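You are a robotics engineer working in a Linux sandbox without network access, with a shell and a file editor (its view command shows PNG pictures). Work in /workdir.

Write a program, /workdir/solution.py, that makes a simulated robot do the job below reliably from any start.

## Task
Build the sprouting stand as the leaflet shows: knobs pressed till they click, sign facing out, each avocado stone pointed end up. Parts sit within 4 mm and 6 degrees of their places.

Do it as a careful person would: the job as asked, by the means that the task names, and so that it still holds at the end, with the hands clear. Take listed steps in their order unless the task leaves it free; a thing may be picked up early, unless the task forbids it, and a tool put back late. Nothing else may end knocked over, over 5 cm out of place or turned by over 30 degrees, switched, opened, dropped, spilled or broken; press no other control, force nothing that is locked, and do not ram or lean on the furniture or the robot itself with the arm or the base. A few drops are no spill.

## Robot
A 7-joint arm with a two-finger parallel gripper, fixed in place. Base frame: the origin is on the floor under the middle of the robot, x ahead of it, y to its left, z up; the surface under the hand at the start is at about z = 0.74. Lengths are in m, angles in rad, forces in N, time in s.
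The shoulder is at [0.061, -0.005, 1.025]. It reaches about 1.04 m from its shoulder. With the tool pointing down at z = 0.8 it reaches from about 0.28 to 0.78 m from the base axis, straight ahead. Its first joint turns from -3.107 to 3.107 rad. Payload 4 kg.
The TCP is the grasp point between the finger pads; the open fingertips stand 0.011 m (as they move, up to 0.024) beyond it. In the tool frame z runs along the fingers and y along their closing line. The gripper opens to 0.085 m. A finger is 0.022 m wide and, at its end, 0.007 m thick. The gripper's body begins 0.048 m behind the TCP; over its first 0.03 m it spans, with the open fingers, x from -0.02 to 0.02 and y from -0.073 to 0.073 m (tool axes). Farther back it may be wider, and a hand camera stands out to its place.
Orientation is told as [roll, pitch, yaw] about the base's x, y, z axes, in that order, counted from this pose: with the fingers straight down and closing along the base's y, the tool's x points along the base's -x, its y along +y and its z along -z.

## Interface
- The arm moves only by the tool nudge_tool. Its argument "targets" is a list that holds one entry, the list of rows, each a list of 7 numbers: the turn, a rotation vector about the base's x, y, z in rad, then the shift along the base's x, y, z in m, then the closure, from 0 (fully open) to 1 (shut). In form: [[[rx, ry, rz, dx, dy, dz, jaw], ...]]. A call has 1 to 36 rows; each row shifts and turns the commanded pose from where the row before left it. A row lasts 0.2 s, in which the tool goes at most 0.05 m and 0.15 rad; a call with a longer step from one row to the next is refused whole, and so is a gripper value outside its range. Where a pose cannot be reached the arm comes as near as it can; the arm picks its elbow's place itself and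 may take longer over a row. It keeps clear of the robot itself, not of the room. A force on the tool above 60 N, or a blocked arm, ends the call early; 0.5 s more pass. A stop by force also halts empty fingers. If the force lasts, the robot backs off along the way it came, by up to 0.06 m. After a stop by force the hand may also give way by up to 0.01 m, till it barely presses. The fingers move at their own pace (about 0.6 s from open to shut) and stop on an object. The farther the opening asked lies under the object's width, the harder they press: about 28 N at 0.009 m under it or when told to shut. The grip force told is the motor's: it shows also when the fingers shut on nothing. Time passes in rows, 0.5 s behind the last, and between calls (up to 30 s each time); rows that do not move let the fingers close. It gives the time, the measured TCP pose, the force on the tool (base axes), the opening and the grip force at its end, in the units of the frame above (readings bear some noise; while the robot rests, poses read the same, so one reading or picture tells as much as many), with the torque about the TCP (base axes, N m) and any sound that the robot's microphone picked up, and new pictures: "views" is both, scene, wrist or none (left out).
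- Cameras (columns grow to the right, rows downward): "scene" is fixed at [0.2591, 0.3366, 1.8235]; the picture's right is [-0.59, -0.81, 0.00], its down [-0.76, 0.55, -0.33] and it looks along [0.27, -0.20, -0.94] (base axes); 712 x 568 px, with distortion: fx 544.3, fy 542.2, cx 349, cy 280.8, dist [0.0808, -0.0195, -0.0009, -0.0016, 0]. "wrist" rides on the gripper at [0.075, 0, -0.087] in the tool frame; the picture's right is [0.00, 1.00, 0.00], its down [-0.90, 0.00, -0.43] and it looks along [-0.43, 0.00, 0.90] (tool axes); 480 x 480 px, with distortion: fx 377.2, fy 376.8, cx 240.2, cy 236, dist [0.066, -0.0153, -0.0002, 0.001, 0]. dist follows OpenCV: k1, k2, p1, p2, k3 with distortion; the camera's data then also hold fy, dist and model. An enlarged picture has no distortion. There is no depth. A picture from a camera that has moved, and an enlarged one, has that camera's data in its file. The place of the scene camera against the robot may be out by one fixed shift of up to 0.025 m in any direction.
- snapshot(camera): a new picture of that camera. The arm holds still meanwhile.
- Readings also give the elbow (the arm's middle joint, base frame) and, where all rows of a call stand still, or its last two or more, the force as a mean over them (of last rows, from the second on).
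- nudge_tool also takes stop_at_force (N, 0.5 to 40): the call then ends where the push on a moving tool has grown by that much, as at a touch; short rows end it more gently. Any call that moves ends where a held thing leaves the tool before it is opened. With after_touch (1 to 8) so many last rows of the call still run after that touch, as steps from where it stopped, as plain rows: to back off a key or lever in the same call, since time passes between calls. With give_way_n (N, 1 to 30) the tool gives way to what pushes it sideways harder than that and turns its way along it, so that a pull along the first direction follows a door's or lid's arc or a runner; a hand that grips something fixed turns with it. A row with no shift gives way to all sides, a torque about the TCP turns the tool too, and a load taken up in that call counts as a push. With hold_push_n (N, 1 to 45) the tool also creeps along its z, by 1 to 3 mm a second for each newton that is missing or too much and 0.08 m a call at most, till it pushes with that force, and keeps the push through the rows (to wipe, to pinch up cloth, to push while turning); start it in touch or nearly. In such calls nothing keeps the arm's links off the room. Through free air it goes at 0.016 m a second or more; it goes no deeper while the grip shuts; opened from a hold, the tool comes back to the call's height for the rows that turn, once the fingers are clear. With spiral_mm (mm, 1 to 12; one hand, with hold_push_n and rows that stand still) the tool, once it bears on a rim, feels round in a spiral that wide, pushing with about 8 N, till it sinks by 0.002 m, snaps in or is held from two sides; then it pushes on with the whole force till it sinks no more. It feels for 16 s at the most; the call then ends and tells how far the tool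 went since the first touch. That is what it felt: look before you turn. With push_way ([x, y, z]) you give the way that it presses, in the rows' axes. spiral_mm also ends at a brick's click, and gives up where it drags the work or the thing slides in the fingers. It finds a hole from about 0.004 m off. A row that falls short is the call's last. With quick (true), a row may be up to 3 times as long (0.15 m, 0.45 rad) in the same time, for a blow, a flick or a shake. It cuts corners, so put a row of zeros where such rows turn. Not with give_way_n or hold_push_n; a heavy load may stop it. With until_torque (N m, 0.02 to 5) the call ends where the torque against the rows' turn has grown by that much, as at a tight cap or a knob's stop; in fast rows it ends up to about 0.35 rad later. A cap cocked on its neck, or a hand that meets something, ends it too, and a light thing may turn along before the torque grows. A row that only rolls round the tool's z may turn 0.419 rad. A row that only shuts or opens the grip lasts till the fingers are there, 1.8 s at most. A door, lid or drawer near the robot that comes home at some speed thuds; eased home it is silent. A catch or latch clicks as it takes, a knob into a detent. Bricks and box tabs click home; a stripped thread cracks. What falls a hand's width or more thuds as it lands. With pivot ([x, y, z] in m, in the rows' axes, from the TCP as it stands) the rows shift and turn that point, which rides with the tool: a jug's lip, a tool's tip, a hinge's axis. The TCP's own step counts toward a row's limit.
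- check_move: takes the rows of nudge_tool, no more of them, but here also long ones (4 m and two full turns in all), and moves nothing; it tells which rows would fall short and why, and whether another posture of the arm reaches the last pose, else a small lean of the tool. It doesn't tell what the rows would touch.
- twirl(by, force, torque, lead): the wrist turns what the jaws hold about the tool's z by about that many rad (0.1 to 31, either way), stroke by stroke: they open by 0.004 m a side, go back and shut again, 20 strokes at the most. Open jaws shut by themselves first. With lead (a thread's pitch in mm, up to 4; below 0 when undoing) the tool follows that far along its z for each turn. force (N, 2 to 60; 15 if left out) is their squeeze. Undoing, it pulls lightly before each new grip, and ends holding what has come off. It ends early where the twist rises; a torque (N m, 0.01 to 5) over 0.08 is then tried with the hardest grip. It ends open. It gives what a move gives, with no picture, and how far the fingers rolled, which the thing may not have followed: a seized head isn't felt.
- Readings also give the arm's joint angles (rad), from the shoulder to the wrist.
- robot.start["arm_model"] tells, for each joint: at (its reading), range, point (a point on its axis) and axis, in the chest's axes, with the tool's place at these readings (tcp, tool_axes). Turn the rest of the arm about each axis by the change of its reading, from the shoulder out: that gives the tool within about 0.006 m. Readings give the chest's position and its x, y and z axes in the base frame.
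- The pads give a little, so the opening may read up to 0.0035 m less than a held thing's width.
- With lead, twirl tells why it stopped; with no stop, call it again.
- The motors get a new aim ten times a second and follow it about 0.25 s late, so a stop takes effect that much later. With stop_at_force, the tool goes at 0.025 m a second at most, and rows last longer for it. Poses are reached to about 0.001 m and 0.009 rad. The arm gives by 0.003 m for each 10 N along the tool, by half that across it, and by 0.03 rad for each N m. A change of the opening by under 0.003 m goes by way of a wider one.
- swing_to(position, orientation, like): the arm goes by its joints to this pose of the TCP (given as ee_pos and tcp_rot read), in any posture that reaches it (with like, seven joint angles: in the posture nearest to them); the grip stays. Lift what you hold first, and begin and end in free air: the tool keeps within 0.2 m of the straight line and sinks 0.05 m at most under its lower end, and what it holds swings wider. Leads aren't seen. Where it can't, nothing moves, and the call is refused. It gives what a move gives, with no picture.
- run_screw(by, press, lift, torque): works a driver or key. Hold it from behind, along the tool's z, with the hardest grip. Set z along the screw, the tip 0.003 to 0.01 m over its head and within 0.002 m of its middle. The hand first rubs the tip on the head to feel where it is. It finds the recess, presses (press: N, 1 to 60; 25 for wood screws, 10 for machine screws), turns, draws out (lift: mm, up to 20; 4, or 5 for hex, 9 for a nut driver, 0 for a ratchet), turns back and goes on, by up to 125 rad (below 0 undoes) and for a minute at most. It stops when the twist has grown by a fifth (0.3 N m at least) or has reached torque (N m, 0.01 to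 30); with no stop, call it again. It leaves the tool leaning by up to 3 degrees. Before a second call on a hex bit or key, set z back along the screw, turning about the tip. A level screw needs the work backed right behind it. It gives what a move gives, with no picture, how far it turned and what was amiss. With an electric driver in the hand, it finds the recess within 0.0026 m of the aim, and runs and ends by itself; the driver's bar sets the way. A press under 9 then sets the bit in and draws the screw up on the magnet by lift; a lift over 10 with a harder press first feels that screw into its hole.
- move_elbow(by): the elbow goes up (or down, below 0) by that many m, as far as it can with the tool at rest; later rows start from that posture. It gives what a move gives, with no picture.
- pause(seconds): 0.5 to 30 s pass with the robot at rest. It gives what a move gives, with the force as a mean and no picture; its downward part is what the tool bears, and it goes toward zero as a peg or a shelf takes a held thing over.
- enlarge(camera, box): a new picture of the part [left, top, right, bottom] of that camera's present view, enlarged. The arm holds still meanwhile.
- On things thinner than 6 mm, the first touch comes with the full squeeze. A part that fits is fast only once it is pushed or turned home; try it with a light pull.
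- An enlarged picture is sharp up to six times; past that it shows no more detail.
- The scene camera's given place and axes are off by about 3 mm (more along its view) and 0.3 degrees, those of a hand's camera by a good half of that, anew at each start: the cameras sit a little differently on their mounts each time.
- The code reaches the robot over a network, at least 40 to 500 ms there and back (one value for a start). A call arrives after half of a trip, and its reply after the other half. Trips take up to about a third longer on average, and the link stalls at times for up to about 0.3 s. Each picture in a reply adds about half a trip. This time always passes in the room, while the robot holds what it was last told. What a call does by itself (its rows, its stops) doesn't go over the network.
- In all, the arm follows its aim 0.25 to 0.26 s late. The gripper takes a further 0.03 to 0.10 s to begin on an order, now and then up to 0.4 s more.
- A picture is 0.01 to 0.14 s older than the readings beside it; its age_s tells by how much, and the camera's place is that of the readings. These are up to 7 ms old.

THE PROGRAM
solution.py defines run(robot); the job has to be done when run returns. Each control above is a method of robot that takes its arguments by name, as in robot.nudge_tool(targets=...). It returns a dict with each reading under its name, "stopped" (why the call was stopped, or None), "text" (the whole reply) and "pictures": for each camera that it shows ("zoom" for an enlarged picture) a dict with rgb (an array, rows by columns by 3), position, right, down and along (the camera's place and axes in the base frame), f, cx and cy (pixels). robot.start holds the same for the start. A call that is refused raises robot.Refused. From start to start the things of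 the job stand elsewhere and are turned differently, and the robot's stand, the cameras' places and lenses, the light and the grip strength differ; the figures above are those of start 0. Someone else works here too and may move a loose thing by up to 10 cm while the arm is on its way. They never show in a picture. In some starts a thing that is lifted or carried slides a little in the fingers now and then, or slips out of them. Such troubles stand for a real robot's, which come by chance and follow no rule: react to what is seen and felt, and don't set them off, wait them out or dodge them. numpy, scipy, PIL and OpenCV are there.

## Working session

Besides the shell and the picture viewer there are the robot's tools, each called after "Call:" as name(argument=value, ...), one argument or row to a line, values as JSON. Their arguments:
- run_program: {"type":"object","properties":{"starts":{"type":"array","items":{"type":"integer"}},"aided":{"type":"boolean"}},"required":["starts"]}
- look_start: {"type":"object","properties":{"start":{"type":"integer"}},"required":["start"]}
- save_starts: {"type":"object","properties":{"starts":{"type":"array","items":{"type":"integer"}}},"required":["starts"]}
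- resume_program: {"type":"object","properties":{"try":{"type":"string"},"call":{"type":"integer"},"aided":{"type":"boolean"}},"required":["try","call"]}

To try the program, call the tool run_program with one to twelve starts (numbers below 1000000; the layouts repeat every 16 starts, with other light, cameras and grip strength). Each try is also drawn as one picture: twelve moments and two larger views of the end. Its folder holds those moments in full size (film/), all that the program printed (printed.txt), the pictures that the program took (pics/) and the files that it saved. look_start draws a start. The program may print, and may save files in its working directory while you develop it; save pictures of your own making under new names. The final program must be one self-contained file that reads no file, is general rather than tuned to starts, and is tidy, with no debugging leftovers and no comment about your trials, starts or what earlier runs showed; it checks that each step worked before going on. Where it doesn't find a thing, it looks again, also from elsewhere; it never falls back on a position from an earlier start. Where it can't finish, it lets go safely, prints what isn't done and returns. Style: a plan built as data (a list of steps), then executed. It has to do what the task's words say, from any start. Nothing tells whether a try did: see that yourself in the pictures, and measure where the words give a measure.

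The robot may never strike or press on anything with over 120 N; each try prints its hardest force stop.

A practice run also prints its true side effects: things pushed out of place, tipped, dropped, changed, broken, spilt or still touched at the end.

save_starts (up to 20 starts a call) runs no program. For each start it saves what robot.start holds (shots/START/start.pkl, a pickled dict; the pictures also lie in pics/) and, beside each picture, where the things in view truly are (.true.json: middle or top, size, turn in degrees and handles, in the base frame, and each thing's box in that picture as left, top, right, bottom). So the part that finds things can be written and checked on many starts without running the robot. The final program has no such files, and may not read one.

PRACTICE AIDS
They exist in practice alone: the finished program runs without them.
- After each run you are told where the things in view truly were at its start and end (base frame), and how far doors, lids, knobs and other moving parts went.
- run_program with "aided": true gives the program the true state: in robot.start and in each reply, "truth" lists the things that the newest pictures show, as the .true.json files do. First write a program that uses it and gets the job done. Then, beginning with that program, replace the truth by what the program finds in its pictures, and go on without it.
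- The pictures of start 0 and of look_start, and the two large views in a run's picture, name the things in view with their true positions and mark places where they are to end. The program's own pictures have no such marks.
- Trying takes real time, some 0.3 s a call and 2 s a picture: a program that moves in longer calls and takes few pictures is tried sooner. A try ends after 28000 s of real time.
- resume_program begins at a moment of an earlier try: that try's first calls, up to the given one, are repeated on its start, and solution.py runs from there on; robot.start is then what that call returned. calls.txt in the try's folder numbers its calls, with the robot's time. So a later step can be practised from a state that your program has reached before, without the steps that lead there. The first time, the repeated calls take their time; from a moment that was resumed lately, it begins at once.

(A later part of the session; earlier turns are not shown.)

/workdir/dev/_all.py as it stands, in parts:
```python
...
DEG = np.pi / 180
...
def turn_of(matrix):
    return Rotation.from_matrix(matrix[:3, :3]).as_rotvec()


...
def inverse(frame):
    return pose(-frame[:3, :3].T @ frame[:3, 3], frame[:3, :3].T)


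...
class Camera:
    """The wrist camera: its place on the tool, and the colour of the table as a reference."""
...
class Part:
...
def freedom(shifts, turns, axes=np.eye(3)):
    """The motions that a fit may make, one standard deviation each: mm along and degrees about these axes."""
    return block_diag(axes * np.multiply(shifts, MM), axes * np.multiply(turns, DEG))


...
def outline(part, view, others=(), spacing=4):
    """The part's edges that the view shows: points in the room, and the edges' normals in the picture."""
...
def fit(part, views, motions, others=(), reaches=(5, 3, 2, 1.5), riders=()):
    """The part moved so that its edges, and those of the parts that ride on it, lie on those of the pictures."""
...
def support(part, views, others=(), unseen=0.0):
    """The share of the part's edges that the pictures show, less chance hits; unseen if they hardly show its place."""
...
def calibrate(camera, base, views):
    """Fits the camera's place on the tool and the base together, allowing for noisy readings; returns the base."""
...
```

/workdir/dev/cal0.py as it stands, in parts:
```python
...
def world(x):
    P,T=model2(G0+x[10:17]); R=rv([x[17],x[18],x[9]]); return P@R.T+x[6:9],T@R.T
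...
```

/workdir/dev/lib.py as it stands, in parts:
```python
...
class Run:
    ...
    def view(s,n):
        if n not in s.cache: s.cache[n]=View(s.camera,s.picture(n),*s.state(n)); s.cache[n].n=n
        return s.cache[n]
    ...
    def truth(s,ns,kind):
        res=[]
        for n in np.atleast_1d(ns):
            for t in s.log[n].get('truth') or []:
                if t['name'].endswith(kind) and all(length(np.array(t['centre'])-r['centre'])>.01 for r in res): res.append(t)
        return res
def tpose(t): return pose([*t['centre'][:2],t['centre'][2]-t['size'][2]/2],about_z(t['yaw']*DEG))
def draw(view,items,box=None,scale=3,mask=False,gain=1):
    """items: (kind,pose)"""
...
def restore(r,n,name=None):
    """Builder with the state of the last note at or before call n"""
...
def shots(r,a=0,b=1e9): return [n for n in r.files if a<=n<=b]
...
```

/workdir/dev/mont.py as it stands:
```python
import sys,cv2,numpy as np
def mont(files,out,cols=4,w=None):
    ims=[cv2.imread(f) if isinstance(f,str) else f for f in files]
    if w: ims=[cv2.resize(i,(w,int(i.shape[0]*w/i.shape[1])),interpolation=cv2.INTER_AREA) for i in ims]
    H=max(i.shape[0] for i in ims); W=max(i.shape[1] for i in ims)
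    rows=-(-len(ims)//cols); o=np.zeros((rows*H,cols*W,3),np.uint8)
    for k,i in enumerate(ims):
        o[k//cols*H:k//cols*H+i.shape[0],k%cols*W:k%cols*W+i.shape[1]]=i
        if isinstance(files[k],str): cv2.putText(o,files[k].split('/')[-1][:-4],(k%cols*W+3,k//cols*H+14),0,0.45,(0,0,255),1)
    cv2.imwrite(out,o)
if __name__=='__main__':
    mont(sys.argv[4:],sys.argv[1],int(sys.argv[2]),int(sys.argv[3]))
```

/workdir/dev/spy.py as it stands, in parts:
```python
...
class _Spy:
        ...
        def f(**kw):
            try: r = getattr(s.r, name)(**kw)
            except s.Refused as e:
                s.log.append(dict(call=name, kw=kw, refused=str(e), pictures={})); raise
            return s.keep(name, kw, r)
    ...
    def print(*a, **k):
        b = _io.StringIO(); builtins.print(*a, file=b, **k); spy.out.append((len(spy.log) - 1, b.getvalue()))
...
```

```bash
cd /workdir; export OMP_NUM_THREADS=1; sed -n 1,200p runs/014_start32/out.txt | grep -v "support [a-z]" | cut -c1-170 | awk -F'[][]' '$2<200' | grep -v relocate; python dev/calls.py 014_start32 60 72 board
```

```text
[23]    search base 0 0.52@396,79,757t0 7.7s
[45] survey [v3 v5 v7..]
[45]    search deck 0 0.57@611,193,753t14 0.11@621,53,747t5 0.10@601,194,759t5 0.09@614,280,760t3 7.5s
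[45]    search rack 0 0.43@604,478,750t0 7.6s
[45]    search sign 0 0.55@190,53,776t0 0.52@190,47,776t0 0.48@190,32,776t0 0.46@554,479,776t0 0.40@190,23,776t0 1.2s
[45] examine sign(189.8,52.5,775.5 y90.1 t0.0) True
[49]    search sign 0 0.22@172,82,776t0 0.19@172,50,776t0 0.16@171,26,775t0 0.14@155,54,776t0 0.13@167,86,775t0 0.9s
[49]    search sign 1 0.36@170,49,765t3 0.35@172,85,781t2 0.34@170,70,765t3 0.34@170,38,765t3 0.34@184,26,782t1 1.9s
[49]    search sign 2 0.35@178,85,766t168 0.34@178,49,766t168 0.34@178,44,766t12 0.33@178,73,766t12 0.31@178,29,766t167 7.5s
[49]   read_sign sign(169.9,48.5,765.3 y89.9 t2.8) [v47 v49] -> 0.87 sign(169.9,48.5,765.3 y-90.1 t177.2) 0.0s
[49]    search board 0 0.49@656,478,791t0 0.49@605,479,792t0 4.7s
[49]    search collar 0 0.50@780,-143,752t0 0.44@652,-145,752t0 0.40@554,-98,752t0 0.18@869,-316,752t0 0.14@906,189,751t0 1.6s
[49]    search stone 0 0.61@715,371,766t0 0.60@499,378,770t0 0.58@565,376,770t0 0.21@798,117,769t0 0.14@794,32,768t0 1.2s
[49]    search knob 0 0.57@478,268,752t0 0.52@338,-44,752t0 0.29@887,-329,752t0 0.26@945,327,752t0 0.23@859,-415,752t0 0.8s
[49]    search beaker 0 0.40@699,-39,788t0 0.38@476,-39,787t0 0.37@571,-28,787t0 0.20@612,194,788t0 0.19@632,-338,788t0 2.3s
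[49] work_on left end board
[49] pick_up Move(0.6 board(605.5,478.6,791.6 y0.9 t0.0) w55.8 lean-15)
[58] insert left end board [-120.    8.   12.]
[61]   load board(274.8,90.3,836.3 y179.0 t0.3) shift [-0.9  0.3  0.9] turn [-0.1 -0.1  0.1] support 0.43
[61]    search base 0 0.37@271,82,756t0 1.5s
[61]   aim_at left end board [278.3  89.6 753.3] v61 -> [278.3  89.6 753.3]  0.0s
[67]   load board(279.1,89.7,835.7 y178.5 t0.8) shift [ 0.3  0.2 -0. ] turn [0.  0.5 0. ] support 0.41
[67]   aim_at left end board [278.2  89.6 753. ] v67 -> [278.2  89.6 753. ]  0.0s
[72]   load board(276.8,90.4,836.0 y178.5 t0.2) shift [-0.5 -0.1  0.3] turn [ 0.1 -0.2  0.1] support 0.46
[72]   aim_at left end board [278.2  89.4 752.9] v72 -> [278.2  89.4 752.9]  0.0s
[77]   load board(279.5,89.1,835.9 y178.4 t0.6) shift [ 0.4  0.1 -0.1] turn [0.1 0.5 0. ] support 0.46
[77]   aim_at left end board [277.9  89.4 752.9] v77 -> [277.9  89.4 752.9]  0.0s
[84]   load board(276.5,89.2,836.1 y178.3 t0.4) shift [-0.5 -0.1  0.3] turn [ 0.1 -0.3  0. ] support 0.43
[84]   aim_at left end board [278.4  89.4 752.9] v84 -> [278.4  89.4 752.9]  0.0s
[93]   load board(278.3,91.3,836.2 y178.8 t0.0) shift [-0.  0. -0.] turn [ 0.  -0.1  0.1] support 0.44
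[93]   aim_at left end board [278.2  89.4 752.8] v93 -> [278.2  89.4 752.8]  0.0s
[101] left end board: it does not go in
[101] free_hand 
[101] set_down [604.5 478.3 746.5]
[103]   load board(607.1,477.7,825.6 y1.9 t0.4) shift [ 0.2  0.1 -0.1] turn [ 0.1 -0.2  0. ] support 0.41
[113] survey 
[135] review [v115 v117 v119..]
[135] work_on left end board
[135] pick_up Move(0.7 board(604.3,477.6,791.5 y3.1 t0.1) w55.8 lean-15)
[145] insert left end board [-120.    8.   12.]
[148]   load board(273.7,89.0,828.6 y179.3 t1.3) shift [0.  0.6 7.2] turn [-0.  1.  0.] support 0.58
[148]   aim_at left end board [277.   89.5 752.8] v148 -> [277.   89.5 752.8]  0.0s
[153]   inspect board(277.5,89.3,797.8 y178.4 t0.2) left end board -> None board(276.8,89.2,796.7 y178.9 t0.4) 0.1s
[153] work_on right end board
[153] pick_up Move(0.8 board(655.4,478.2,791.6 y0.6 t0.0) w55.8 lean-20)
[163] insert right end board [120.   8.  12.]
[166]   load board(516.3,82.3,836.0 y178.5 t0.2) shift [-0.4  0.7  0.7] turn [ 0.2 -0.1 -0.1] support 0.46
[166]   aim_at right end board [517.7  84.3 753. ] v166 -> [517.7  84.3 753. ]  0.0s
[172]   load board(518.3,83.6,835.8 y179.0 t0.2) shift [-0.2  0.   0.4] turn [ 0.1 -0.1 -0.1] support 0.49
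[172]   aim_at right end board [517.5  84.4 752.8] v172 -> [517.5  84.4 752.8]  0.0s
[181]   load board(518.3,84.1,835.8 y178.9 t0.3) shift [-0.2  0.   0.2] turn [ 0.  -0.2 -0.1] support 0.49
[181]   aim_at right end board [517.6  84.  752.8] v181 -> [517.6  84.  752.8]  0.0s
[190]   load board(518.5,83.7,836.8 y178.9 t0.2) shift [-0.7 -0.   0.5] turn [-0.1 -0.5  0. ] support 0.48
[190]   aim_at right end board [517.8  84.3 752.7] v190 -> [517.8  84.3 752.7]  0.0s
[197]   inspect board(516.9,84.2,797.7 y178.5 t0.4) right end board -> None board(516.8,84.3,796.6 y179.2 t0.4) 0.1s
[197] work_on sign
[197] sign: found no way to take hold of it
[197] free_hand 
[199] survey 
60 nudge30 t183 [277.4  90.6 856.1] F[-0.1 -0.7 -0.3] w56.5   | [274  91 836] y177 t0
61 snaps | [274  91 836] y177 t0
62 nudge5 stop_=6 t187 [280.6  88.9 840.9] F[-0.6  0.   0.1] w56.5   | [277  89 820] y177 t0
63 nudge3 t188 [281.2  90.1 839.9] F[ 0.1  0.5 -0.4] w56.5   | [278  90 820] y177 t0
64 nudge10 stop_=6 t190 [281.4  90.2 835.2] F[-0.9  0.3  0.3] w56.5 in row 4: the force on the tool changed by a  | [278  90 815] y177 t1
65 nudge8 stop_=12 t191 [281.6  89.9 835.1] F[0.2 0.4 1.3] w56.5 in row 3: the force on the tool changed by a  | [278  90 815] y177 t1
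66 nudge4 t193 [281.3  90.2 855.5] F[ 0.2  0.4 -0.8] w56.5   | [278  90 835] y177 t0
67 snaps | [278  90 835] y177 t0
68 nudge5 stop_=6 t195 [281.   90.2 839.2] F[-0.3 -0.2  0.5] w56.5   | [277  90 819] y177 t0
69 nudge10 stop_=6 t197 [279.9  89.5 833.5] F[-0.6 -0.2  1.2] w56.5 in row 4: the force on the tool changed by a  | [276  90 813] y177 t0
70 nudge8 stop_=12 t198 [279.9  89.7 833.5] F[-0.8 -0.9  1.9] w56.5 in row 3: the force on the tool changed by a  | [276  90 813] y177 t0
71 nudge4 t200 [279.8  90.7 856. ] F[ 0.4  0.2 -0.3] w56.5   | [276  91 836] y177 t0
72 snaps | [276  91 836] y177 t0
```

```bash
cd /workdir/dev; export OMP_NUM_THREADS=1 OPENBLAS_NUM_THREADS=1; rm -f ../pics/m1.png; cat > a.py <<'E'
from lib import *
m0=Camera().mount
def dm(m): d=inverse(m0)@m; return np.r_[d[:3,3]*1e3,turn_of(d)/DEG]
def per(base,V):
    for v in V:
        if len(outline(base,v)[0])>100: f=fit(base,[v],freedom((6,6,3),(.01,.01,3))); print(v.n,(f.middle-base.middle)*1e3,'%.2f'%support(base,[v]),end=' ')
    print()
for pat in('014_start28','014_start29','014_start32'):
    r=Run(pat); n0=[x[1] for x in r.notes if x[0]=='survey'][0]; b=restore(r,n0,'survey'); ns=shots(r,0,n0); V=[r.view(n) for n in ns]; t=r.truth(ns,'base')[0]
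    print(pat,dm(r.camera.mount),(b.world.base.middle-t['centre'])*1e3); per(b.world.base,V)
    base=b.world.base
    ims=[draw(v,[('base',base.place)],(0,0,480,480),1) for v in V[-5:]]
    r.camera.mount=m0.copy(); base=calibrate(r.camera,Part('base',tpose(t)),V); print(' from truth',dm(r.camera.mount),(base.middle-t['centre'])*1e3); per(base,V)
mont(ims,'../pics/m1.png',3)
E
python a.py
```

```text
014_start28 [-1.11  1.22 -0.56  0.04  0.   -0.07] [-0.4   0.19  0.48]
5 [ 0.23  0.59 -0.12] 0.45 7 [-0.08  0.42 -1.41] 0.57 9 [ 0.55 -0.23 -0.34] 0.52 17 [-0.31 -0.77 -0.98] 0.44 19 [-1.23  0.01 -1.66] 0.39 26 [0.11 0.07 0.11] 0.44 28 [-0.27 -0.17  0.14] 0.44 30 [-0.33 -0.27 -0.03] 0.44 32 [ 0.11  0.08 -0.01] 0.44 34 [ 0.35  0.2  -0.02] 0.41 
 from truth [-1.19  1.25 -0.58  0.05  0.01 -0.07] [-0.37  0.2   0.51]
5 [ 0.22  0.58 -0.16] 0.46 7 [-0.08  0.42 -1.43] 0.57 9 [ 0.54 -0.21 -0.3 ] 0.52 17 [-0.33 -0.78 -1.02] 0.44 19 [-1.23 -0.01 -1.69] 0.40 26 [0.11 0.07 0.11] 0.44 28 [-0.27 -0.16  0.14] 0.44 30 [-0.33 -0.26 -0.03] 0.45 32 [ 0.11  0.08 -0.01] 0.44 34 [ 0.35  0.21 -0.02] 0.41 
014_start29 [ 0.28  1.27  1.39  0.08 -0.13  0.05] [ 0.51 -0.32  0.21]
5 [ 1.04  0.03 -1.56] 0.52 7 [ 0.31  0.21 -0.83] 0.62 9 [ 0.18  0.06 -1.82] 0.51 19 [-0.42 -0.79 -1.23] 0.51 21 [-0.81  0.5  -1.17] 0.44 26 [-0.01 -0.01  0.11] 0.43 30 [ 0.04 -0.01  0.08] 0.45 32 [-0.16  0.04  0.2 ] 0.46 36 [ 0.03 -0.1  -0.12] 0.43 38 [ 0.08 -0.13 -0.06] 0.43 
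 from truth [ 0.32  1.27  1.38  0.08 -0.14  0.05] [ 0.51 -0.32  0.21]
5 [ 1.03  0.03 -1.54] 0.52 7 [ 0.3   0.21 -0.82] 0.62 9 [ 0.17  0.06 -1.83] 0.51 19 [-0.42 -0.8  -1.22] 0.51 21 [-0.82  0.49 -1.15] 0.44 26 [-0.01 -0.01  0.12] 0.43 30 [ 0.03 -0.01  0.09] 0.45 32 [-0.16  0.04  0.2 ] 0.46 36 [ 0.04 -0.11 -0.11] 0.43 38 [ 0.09 -0.14 -0.05] 0.43 
014_start32 [-0.13 -0.08  0.66 -0.03 -0.08  0.05] [-0.07  0.5   1.5 ]
5 [0.07 0.13 0.18] 0.52 7 [-0.32  0.02 -1.18] 0.52 9 [ 0.13 -0.57 -0.75] 0.50 26 [0.04 0.2  0.11] 0.45 30 [-0.08 -0.1  -0.03] 0.51 35 [ 0.03  0.01 -0.25] 0.54 40 [-0.02 -0.04  0.16] 0.49 45 [-0.08 -0.07  0.13] 0.51 
 from truth [-0.09  0.02  0.9  -0.03 -0.08  0.05] [-0.09  0.5   1.24]
5 [0.04 0.13 0.2 ] 0.52 7 [-0.34  0.   -1.18] 0.52 9 [ 0.11 -0.61 -0.79] 0.50 26 [0.05 0.19 0.12] 0.45 30 [-0.06 -0.09 -0.03] 0.51 35 [ 0.03  0.   -0.23] 0.54 40 [-0.   -0.03  0.16] 0.49 45 [-0.08 -0.07  0.15] 0.51 
```

View /workdir/pics/m1.png

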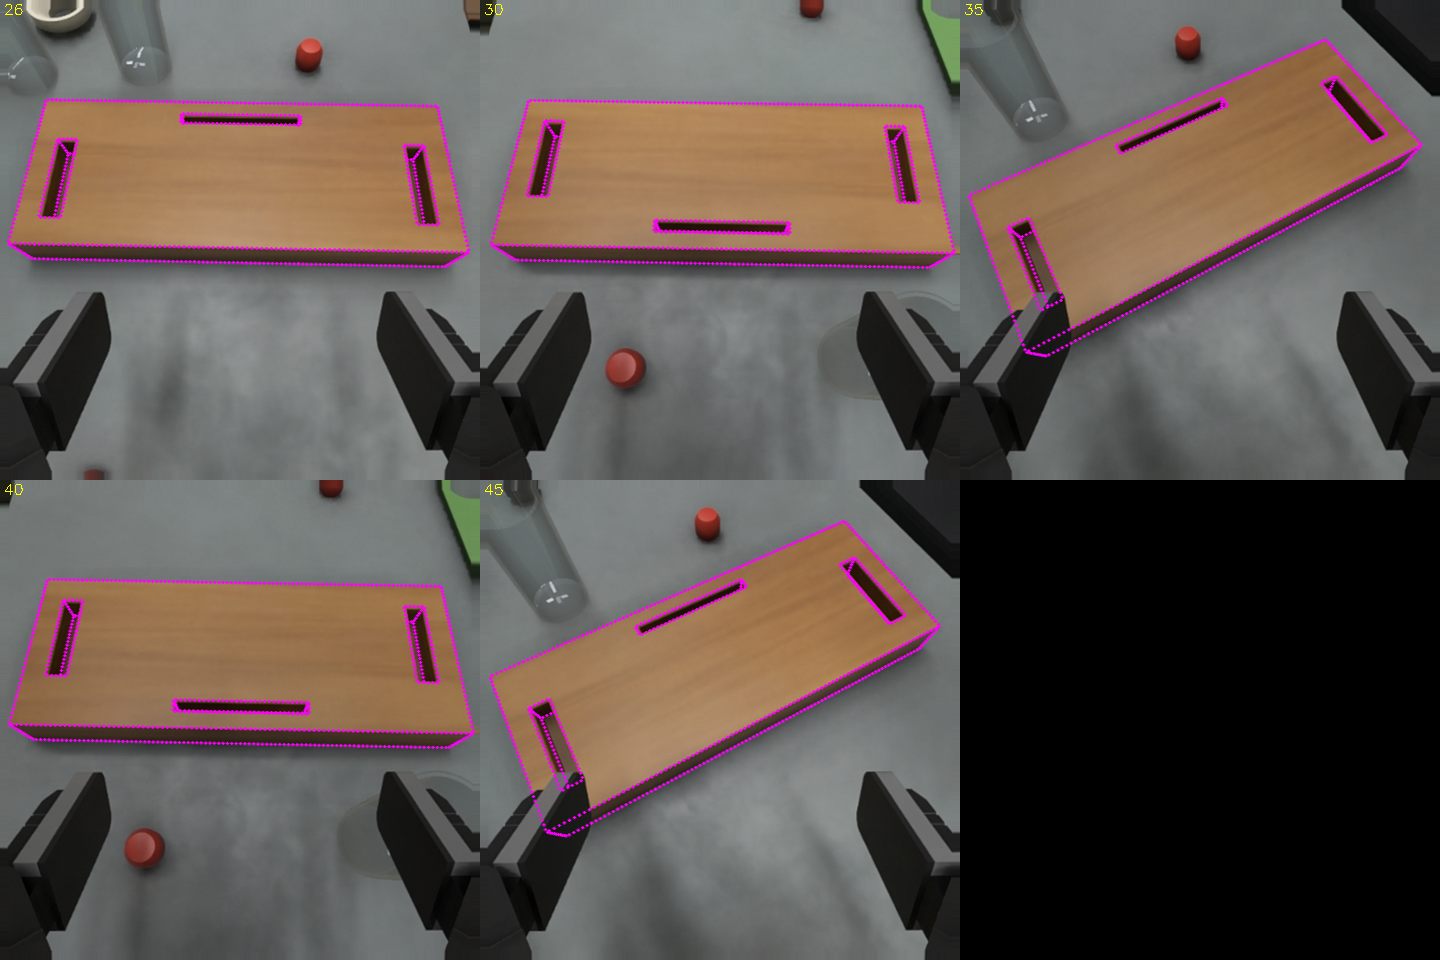

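```bash
cd /workdir; wc -l src/*.py; cat src/a_base.py src/b_arm.py src/c_shapes.py
```

```text
  104 src/a_base.py
  151 src/b_arm.py
  152 src/c_shapes.py
  125 src/d_view.py
  159 src/e_fit.py
  136 src/f_find.py
  142 src/g_world.py
  155 src/h_grasp.py
   41 src/i_pilot.py
  237 src/j_eyes.py
  243 src/k_build.py
 1645 total
"""Builds the sprouting stand of the leaflet: end boards, sign, deck, knobs, beakers, collars, stones.

Poses are 4 x 4 matrices in the robot's base frame, lengths in m. A part's own frame has its origin in
the middle of its underside and z pointing up as the part sits in the finished stand.
"""
from dataclasses import dataclass, field
from functools import cached_property, lru_cache, reduce
from itertools import product

import cv2
import numpy as np
from scipy import ndimage
from scipy.linalg import block_diag
from scipy.spatial.transform import Rotation

MM = 0.001
DEG = np.pi / 180
UP = np.array([0.0, 0.0, 1.0])
FINGERS_DOWN = np.diag([-1.0, 1.0, -1.0])


class Trouble(Exception):
    """A step did not go as it should."""


class Dropped(Trouble):
    """The held part has left the fingers."""


# ---------------------------------------------------------------- poses

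def turn(vector):
    return cv2.Rodrigues(np.asarray(vector, float))[0]


def turn_of(matrix):
    return Rotation.from_matrix(matrix[:3, :3]).as_rotvec()


def about_z(angle):
    return turn([0, 0, angle])


def about_y(angle):
    return turn([0, angle, 0])


def pose(position=(0, 0, 0), rotation=None):
    result = np.eye(4)
    result[:3, 3] = position
    if rotation is not None:
        result[:3, :3] = rotation
    return result


def inverse(frame):
    return pose(-frame[:3, :3].T @ frame[:3, 3], frame[:3, :3].T)


def apply(frame, points):
    return np.asarray(points) @ frame[:3, :3].T + frame[:3, 3]


def shifted(frame, shift):
    return pose(frame[:3, 3] + shift, frame[:3, :3])


def raised(frame, height):
    return shifted(frame, UP * height)


def unit(vectors):
    vectors = np.asarray(vectors, float)
    return vectors / np.maximum(np.linalg.norm(vectors, axis=-1, keepdims=True), 1e-12)


def length(vector):
    return float(np.linalg.norm(vector))


def wrap(angle):
    return (angle + np.pi) % (2 * np.pi) - np.pi


def heading(frame):
    return np.arctan2(frame[1, 0], frame[0, 0])


def angle_between(a, b):
    return float(np.arccos(np.clip(unit(a) @ unit(b), -1, 1)))


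def aligning(a, b):
    """The smallest rotation that takes direction a to direction b."""
    axis = np.cross(a, b)
    if length(axis) < 1e-9:
        return np.eye(3) if np.dot(a, b) > 0 else turn(np.pi * unit(np.cross(a, [0.6, 0.8, 0.1])))
    return turn(unit(axis) * angle_between(a, b))


def tool_axes(yaw, lean=0.0):
    """Fingers down, leaning about their closing line (above 0: camera on the upper side)."""
    return about_z(yaw) @ about_y(lean) @ FINGERS_DOWN


# ---------------------------------------------------------------- arm

FULL_OPENING = 0.0852
PAD_HALF_WIDTH = 0.011


def fingertip(opening):
    """How far the fingertips stand beyond the TCP at this opening."""
    return 0.011 + 0.93 * (np.sqrt(0.0572 ** 2 - (opening / 2 - 0.005) ** 2) - 0.0431)


class Arm:
    """Motion, readings and the elbow-up kinematics that the planning relies on."""

    def __init__(self, robot):
        self.robot = robot
        model = robot.start["arm_model"]
        joints = np.array(model["point"])
        self.shoulder = joints[1] + robot.start["chest position"]
        self.upper_arm = length(joints[3] - joints[1])
        self.forearm = length(joints[5] - joints[3])
        self.hand_length = length(np.array(model["tcp"]) - joints[5])
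        self.jaw = 0.0
        self.holding = None
        self.clicks = 0
        self.read(robot.start)
        self.aim = self.tool.copy()

    def read(self, reply):
        self.reply = reply
        self.tool = pose(reply["ee_pos"], Rotation.from_euler("xyz", reply["tcp_rot"]).as_matrix() @ FINGERS_DOWN)
        self.force = np.array(reply["wrist_force"])
        self.opening = reply["grip_width"]
        self.clicks += any(sound in str(reply.get("heard")) for sound in ("snap", "click"))
        return reply

    def wrist(self, tool):
        return tool[:3, 3] - self.hand_length * tool[:3, 2]

    def posture(self, tool):
        """Joint angles for this pose with the elbow straight up, or None out of reach."""
        reach = self.wrist(tool) - self.shoulder
        a, b, d = self.upper_arm, self.forearm, length(reach)
        bend = (d * d - a * a - b * b) / (2 * a * b)
        if abs(bend) >= 1:
            return None
        q1, q4 = np.arctan2(reach[1], reach[0]), np.arccos(bend)
        q2 = np.arccos(reach[2] / d) - np.arctan2(b * np.sin(q4), a + b * np.cos(q4))
        m = (about_z(q1) @ about_y(q2 + q4)).T @ tool[:3, :3] @ about_z(np.pi)
        return np.array([q1, q2, 0.0, q4, -np.arctan2(m[1, 2], m[0, 2]),
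                         np.arccos(np.clip(m[2, 2], -1, 1)), -np.arctan2(m[2, 1], -m[2, 0])])

    def strain(self, tool):
        """0 for an easy pose, growing toward the joints' ends and the straight wrist, infinite beyond."""
        q = self.posture(tool)
        if q is None:
            return np.inf
        room = np.array([(q[3] - 0.25) / 0.3, (2.47 - q[3]) / 0.25, (q[5] - 0.2) / 0.4, (1.99 - q[5]) / 0.2,
                         (1.9 - abs(q[4])) / 0.8, (2.85 - abs(q[6])) / 0.8])
        return np.inf if room.min() < 0 else float(np.sum(np.clip(1 - room, 0, 1) ** 2))

    def within_reach(self, tool):
        """This pose, drawn toward the robot if the arm is too short for it."""
        reach = self.wrist(tool) - self.shoulder
        most = np.sqrt(max((self.upper_arm + self.forearm - 0.005) ** 2 - reach[2] ** 2, 0))
        return shifted(tool, -unit(reach * [1, 1, 0]) * max(length(reach[:2]) - most, 0))

    def rows_through(self, poses, step):
        rows, last = [], self.aim
        for goal in poses:
            shift, spin = goal[:3, 3] - last[:3, 3], turn_of(goal[:3, :3] @ last[:3, :3].T)
            count = max(1, int(np.ceil(max(length(shift) / step, length(spin) / min(0.14, 4 * step)))))
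            rows += [[*(spin / count).tolist(), *(shift / count).tolist(), self.jaw]] * count
            last = goal
        return rows

    def rest_rows(self, count):
        return [[0.0] * 6 + [self.jaw]] * count

    def send(self, rows, **options):
        """One call; returns why it ended early, or None."""
        reply = self.read(self.robot.nudge_tool(targets=[rows], **options))
        if reply["stopped"] or "out of reach" in reply["text"]:
            self.aim = self.tool.copy()
        if self.holding and self.opening < self.holding:
            self.holding = None
            raise Dropped("the part left the fingers")
        return reply["stopped"] or ("out of reach" if "out of reach" in reply["text"] else None)

    def move(self, *poses, step=0.04, rest=0, **options):
        """Straight moves through the poses; returns why they ended early, or None."""
        rows = self.rows_through(poses, step) + self.rest_rows(rest)
        self.aim = poses[-1].copy()
        for first in range(0, len(rows), 36):
            stopped = self.send(rows[first:first + 36], **options)
            if stopped:
                return stopped
        return None

    def go(self, *poses, **options):
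        stopped = self.move(*poses, **options)
        if stopped:
            raise Trouble(f"a move ended early ({stopped})")

    def trim(self, goal, tolerance=0.5 * MM):
        """Works off the landing error that the readings show."""
        for _ in range(4):
            miss, twist = goal[:3, 3] - self.tool[:3, 3], turn_of(goal[:3, :3] @ self.tool[:3, :3].T)
            if length(miss * [1, 1, 0.5]) < tolerance and length(twist) < 0.007:
                break
            self.send([[*(twist * (length(twist) > 0.007)).tolist(), *(0.8 * miss).tolist(), self.jaw]]
                      + self.rest_rows(2))
        self.aim = goal.copy()

    def set_opening(self, opening, rest=1):
        self.jaw = float(np.clip(1 - opening / FULL_OPENING, 0, 1))
        return self.send(self.rest_rows(1 + rest))

    def pause(self):
        self.read(self.robot.pause(seconds=0.5))
        return self.force

    def swing(self, goal):
        angles = Rotation.from_matrix(goal[:3, :3] @ FINGERS_DOWN).as_euler("xyz")
        self.read(self.robot.swing_to(position=goal[:3, 3].tolist(), orientation=angles.tolist(),
                                      like=self.posture(goal).tolist()))
        self.aim = self.tool.copy()

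    def sweep(self, start, end):
        """Poses from start to end: the wrist goes round the shoulder, and the last joint stays in its range."""
        ends = [self.wrist(tool) - self.shoulder for tool in (start, end)]
        radii = [np.hypot(w[0], w[1]) for w in ends]
        bearings = [np.arctan2(w[1], w[0]) for w in ends]
        leans = [turn_of(aligning(-UP, tool[:3, 2])) for tool in (start, end)]
        yaws = [b + wrap(heading(turn(-lean) @ tool[:3, :3]) - b)
                for b, lean, tool in zip(bearings, leans, (start, end))]
        leans = [about_z(-yaw) @ lean for yaw, lean in zip(yaws, leans)]
        count = 1 + int(max(length(end[:3, 3] - start[:3, 3]) / 0.035, abs(yaws[1] - yaws[0]) / 0.12,
                            length(leans[1] - leans[0]) / 0.1))
        poses = []
        for share in np.arange(1, count + 1) / count:
            def mix(pair):
                return pair[0] + share * (pair[1] - pair[0])
            axes = about_z(mix(yaws)) @ turn(mix(leans)) @ np.diag([1.0, -1.0, -1.0])
            wrist = self.shoulder + [mix(radii) * np.cos(mix(bearings)), mix(radii) * np.sin(mix(bearings)), 0]
            position = wrist + self.hand_length * axes[:, 2]
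            position[2] = mix([start[2, 3], end[2, 3]])
            poses.append(pose(position, axes))
        return poses



# ---------------------------------------------------------------- shapes

class Block:
    """A box, given in mm by its middle (x, y), its size (x, y) and the heights of its underside and top."""

    def __init__(self, at, size, heights):
        self.middle = np.array([*at, np.mean(heights)]) * MM
        self.half = np.array([*size, heights[1] - heights[0]]) * MM / 2

    def distance(self, points):
        return (np.abs(points - self.middle) - self.half).max(axis=-1)

    def corners(self):
        return self.middle + self.half * np.array(list(product((-1, 1), repeat=3)))

    def edges(self, eye, spacing):
        points, tangents = [], []
        for axis, along in enumerate(np.eye(3)):
            count = int(round(2 * self.half[axis] / spacing))
            steps = np.outer((np.arange(count) + 0.5) / max(count, 1), along) * 2 * self.half[axis]
            for corner in self.corners():
                if corner[axis] < self.middle[axis]:
                    points.append(corner + steps)
                    tangents.append(np.tile(along, (count, 1)))
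        return np.vstack(points), np.vstack(tangents)


class Lathe:
    """A convex turned body, given in mm by its (radius, height) outline from the bottom up."""

    def __init__(self, outline, at=(0, 0), creases=None):
        self.outline = np.array(outline, float) * MM
        self.at = np.array([*at, 0.0]) * MM
        self.creases = self.outline if creases is None else self.outline[list(creases)]
        sides = np.diff(self.outline, axis=0)
        self.normals = np.vstack([[0, -1], unit(sides[:, ::-1] * [1, -1]), [0, 1]])
        self.offsets = np.sum(self.normals * np.vstack([self.outline[:1], self.outline]), axis=1)
        self.arc = np.r_[0, np.cumsum(np.linalg.norm(sides, axis=1))]

    def distance(self, points):
        radius, height = np.hypot(points[..., 0] - self.at[0], points[..., 1] - self.at[1]), points[..., 2]
        return reduce(np.maximum, (radius * r + height * z - offset for (r, z), offset in zip(self.normals, self.offsets)))

    def corners(self):
        return np.vstack([self.ring(r, z, np.arange(12) * np.pi / 6) for r, z in self.outline])

    def ring(self, radius, height, angles):
        return self.at + np.stack([radius * np.cos(angles), radius * np.sin(angles), height + 0 * angles], axis=-1)

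    def edges(self, eye, spacing):
        """The creases, and the silhouette as it is seen from the eye."""
        points, tangents = [], []
        for radius, height in self.creases:
            angles = np.linspace(0, 2 * np.pi, max(6, int(2 * np.pi * radius / spacing)), endpoint=False)
            points.append(self.ring(radius, height, angles))
            tangents.append(np.stack([-np.sin(angles), np.cos(angles), 0 * angles], axis=-1))
        eye = eye - self.at
        arc = np.arange(0.05 * MM, self.arc[-1], 0.1 * MM)
        radius, height = (np.interp(arc, self.arc, values) for values in self.outline.T)
        slope = np.unwrap(np.arctan2(self.normals[1:-1, 1], self.normals[1:-1, 0]))
        slope = np.interp(arc, (self.arc[1:] + self.arc[:-1]) / 2, slope)
        facing = (radius - np.tan(slope) * (eye[2] - height)) / max(np.hypot(eye[0], eye[1]), 1e-6)
        on = np.abs(facing) < 1
        for side in (-1, 1) if on.sum() > 2 else ():
            angles = np.arctan2(eye[1], eye[0]) + side * np.arccos(facing[on])
            curve = self.ring(radius[on], height[on], angles)
            normal = np.stack([np.cos(angles), np.sin(angles), np.tan(slope[on])], axis=-1)
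            sight = unit(curve - self.at - eye)
            way = np.r_[0, np.cumsum(np.linalg.norm(np.cross(np.diff(curve, axis=0), sight[1:]), axis=1))]
            picks = np.unique(np.searchsorted(way, np.arange(min(spacing, way[-1]) / 2, way[-1], spacing)))
            points.append(curve[picks])
            tangents.append(unit(np.cross(normal[picks], sight[picks])))
        return np.vstack(points or [np.zeros((0, 3))]), np.vstack(tangents or [np.zeros((0, 3))])


class Shape:
    """Bodies less hollows."""

    def __init__(self, bodies, hollows=(), clear=False):
        self.bodies, self.hollows, self.clear = bodies, hollows, clear
        self.hull = np.vstack([body.corners() for body in bodies])
        low, high = self.hull.min(axis=0), self.hull.max(axis=0)
        self.middle, self.size = (low + high) / 2, high - low
        self.radius = np.linalg.norm(self.hull - self.middle, axis=1).max()
        self.round = all(isinstance(body, Lathe) for body in bodies)
        step = min(np.prod(self.size) ** (1 / 3) / 14, 3 * MM)
        axes = [np.linspace(a + 0.2 * MM, b - 0.2 * MM, max(3, int((b - a) / step))) for a, b in zip(low, high)]
        grid = np.stack(np.meshgrid(*axes), axis=-1).reshape(-1, 3)
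        depth = self.distance(grid)
        order = np.random.default_rng(0).permutation(len(grid))
        self.inside = grid[order][depth[order] < -min(2.5 * MM, self.size.min() / 5)][:60]
        self.skin = grid[order][(depth[order] < 0) & (depth[order] > -0.7 * step)][:900]

    def distance(self, points):
        result = reduce(np.minimum, (body.distance(points) for body in self.bodies))
        return reduce(np.maximum, (0.02 * MM - hollow.distance(points) for hollow in self.hollows), result)

    def hides(self, points, eye):
        """Which of the points have this shape on their line of sight (all in the shape's own frame)."""
        sight = unit(eye - points) + 1e-9
        ends = (self.middle + np.array([[[-0.5]], [[0.5]]]) * self.size - points) / sight
        enter, leave = np.maximum(ends.min(axis=0).max(axis=1), 0), ends.max(axis=0).min(axis=1)
        hidden = (leave > enter) & (not self.clear)
        steps = enter[hidden, None] + (leave - enter)[hidden, None] * np.linspace(0.14, 0.98, 12) ** 2
        rays = points[hidden, None] + sight[hidden, None] * steps[..., None]
        hidden[hidden] = (self.distance(rays) < -0.04 * MM).any(axis=1)
        return hidden

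    def edges(self, eye, spacing):
        """Points and tangents of the edges that the eye sees (all in the shape's own frame)."""
        pieces = [solid.edges(eye, spacing) for solid in (*self.bodies, *self.hollows)]
        points, tangents = (np.vstack(arrays) for arrays in zip(*pieces))
        seen = ~self.hides(points, eye) & (self.distance(points) < 0.1 * MM)
        return points[seen], tangents[seen]


SHAPES = {
    "base": Shape([Block((0, 0), (284, 112), (0, 30))],
                  [Block((x, 8), (14, 60), (12, 30)) for x in (-120, 120)] + [Block((0, -41.4), (85, 8), (12, 30))]),
    "board": Shape([Block((0, 0), (9.8, 55.8), (0, 70)), Lathe([(3.9, 70), (3.9, 87.3), (2.6, 90)], creases=[0, 2])]),
    "sign": Shape([Block((0, 0), (80, 4), (0, 58))]),
    "deck": Shape([Block((0, 0), (272, 58), (0, 8))],
                  [Lathe([(4.8, 0), (4.8, 8)], (x, 0)) for x in (-120, 120)]
                  + [Lathe([(23.1, 0), (23.1, 8)], (x, 0)) for x in (-72, 0, 72)]),
    "knob": Shape([Lathe([(9.2, 0), (10.6, 7), (11, 15), (8, 21)], creases=[0, 3])]),
    "beaker": Shape([Lathe([(20, 0), (22, 4.4), (22, 92)], creases=[0, 2])], clear=True),
    "collar": Shape([Lathe([(18.8, 0), (18.8, 8.2)]), Lathe([(26.4, 8.2), (27, 20)])],
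                    [Lathe([(12.45, 0), (12.45, 8)], creases=[0]), Lathe([(12.45, 8), (23.4, 20)])]),
    "stone": Shape([Lathe([(5, 0), (8.6, 1.2), (12.9, 4), (16.2, 8), (18.3, 13), (19, 18), (18.5, 23), (16.9, 28),
                           (14.5, 33), (11.1, 38), (7, 42), (3.3, 44.8), (0.8, 46)], creases=[])]),
    "rack": Shape([Block((0, 0), (143, 110), (0, 17))],
                  [Block((x, 0), (14, 60), (5, 17)) for x in (1.7, 51.7)] + [Block((-50.1, 0), (8, 85), (5, 17))]),
}


HAND_BLOCKS = [Block((0, 0), (40, 90), (-92, -48)), Block((0, 0), (76, 76), (-200, -92)),
               Block((0, 0), (90, 90), (-350, -200)), Block((80, 0), (34, 34), (-117, -80)),
               Block((55, 0), (47, 90), (-170, -131)), Block((-46, 0), (22, 34), (-120, -75))]


def finger_blocks(opening):
    """The fingers as boxes in the tool frame, the two pads first."""
    half, tip = opening / 2 / MM, fingertip(opening) / MM
    sizes = [(half + 3.5, (22, 7), (tip - 38, tip)), (half + 10.3, (16, 6.5), (tip - 38, tip - 5)),
             (half + 12, (28, 24), (tip - 46, tip - 36)), (half + 16, (28, 32), (tip - 55, tip - 43))]
    for share in (0.17, 0.5, 0.83):
        height = tip - 48 - share * (27 + tip)
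        sizes += [(half + 26 + share * (36 - half), (28, 16), (height - 8, height + 8)),
                  (half + 10 + share * (5 - half), (38, 14), (height - 11, height + 4))]
    return [Block((0, side * y), size, heights) for y, size, heights in sizes for side in (-1, 1)]
```

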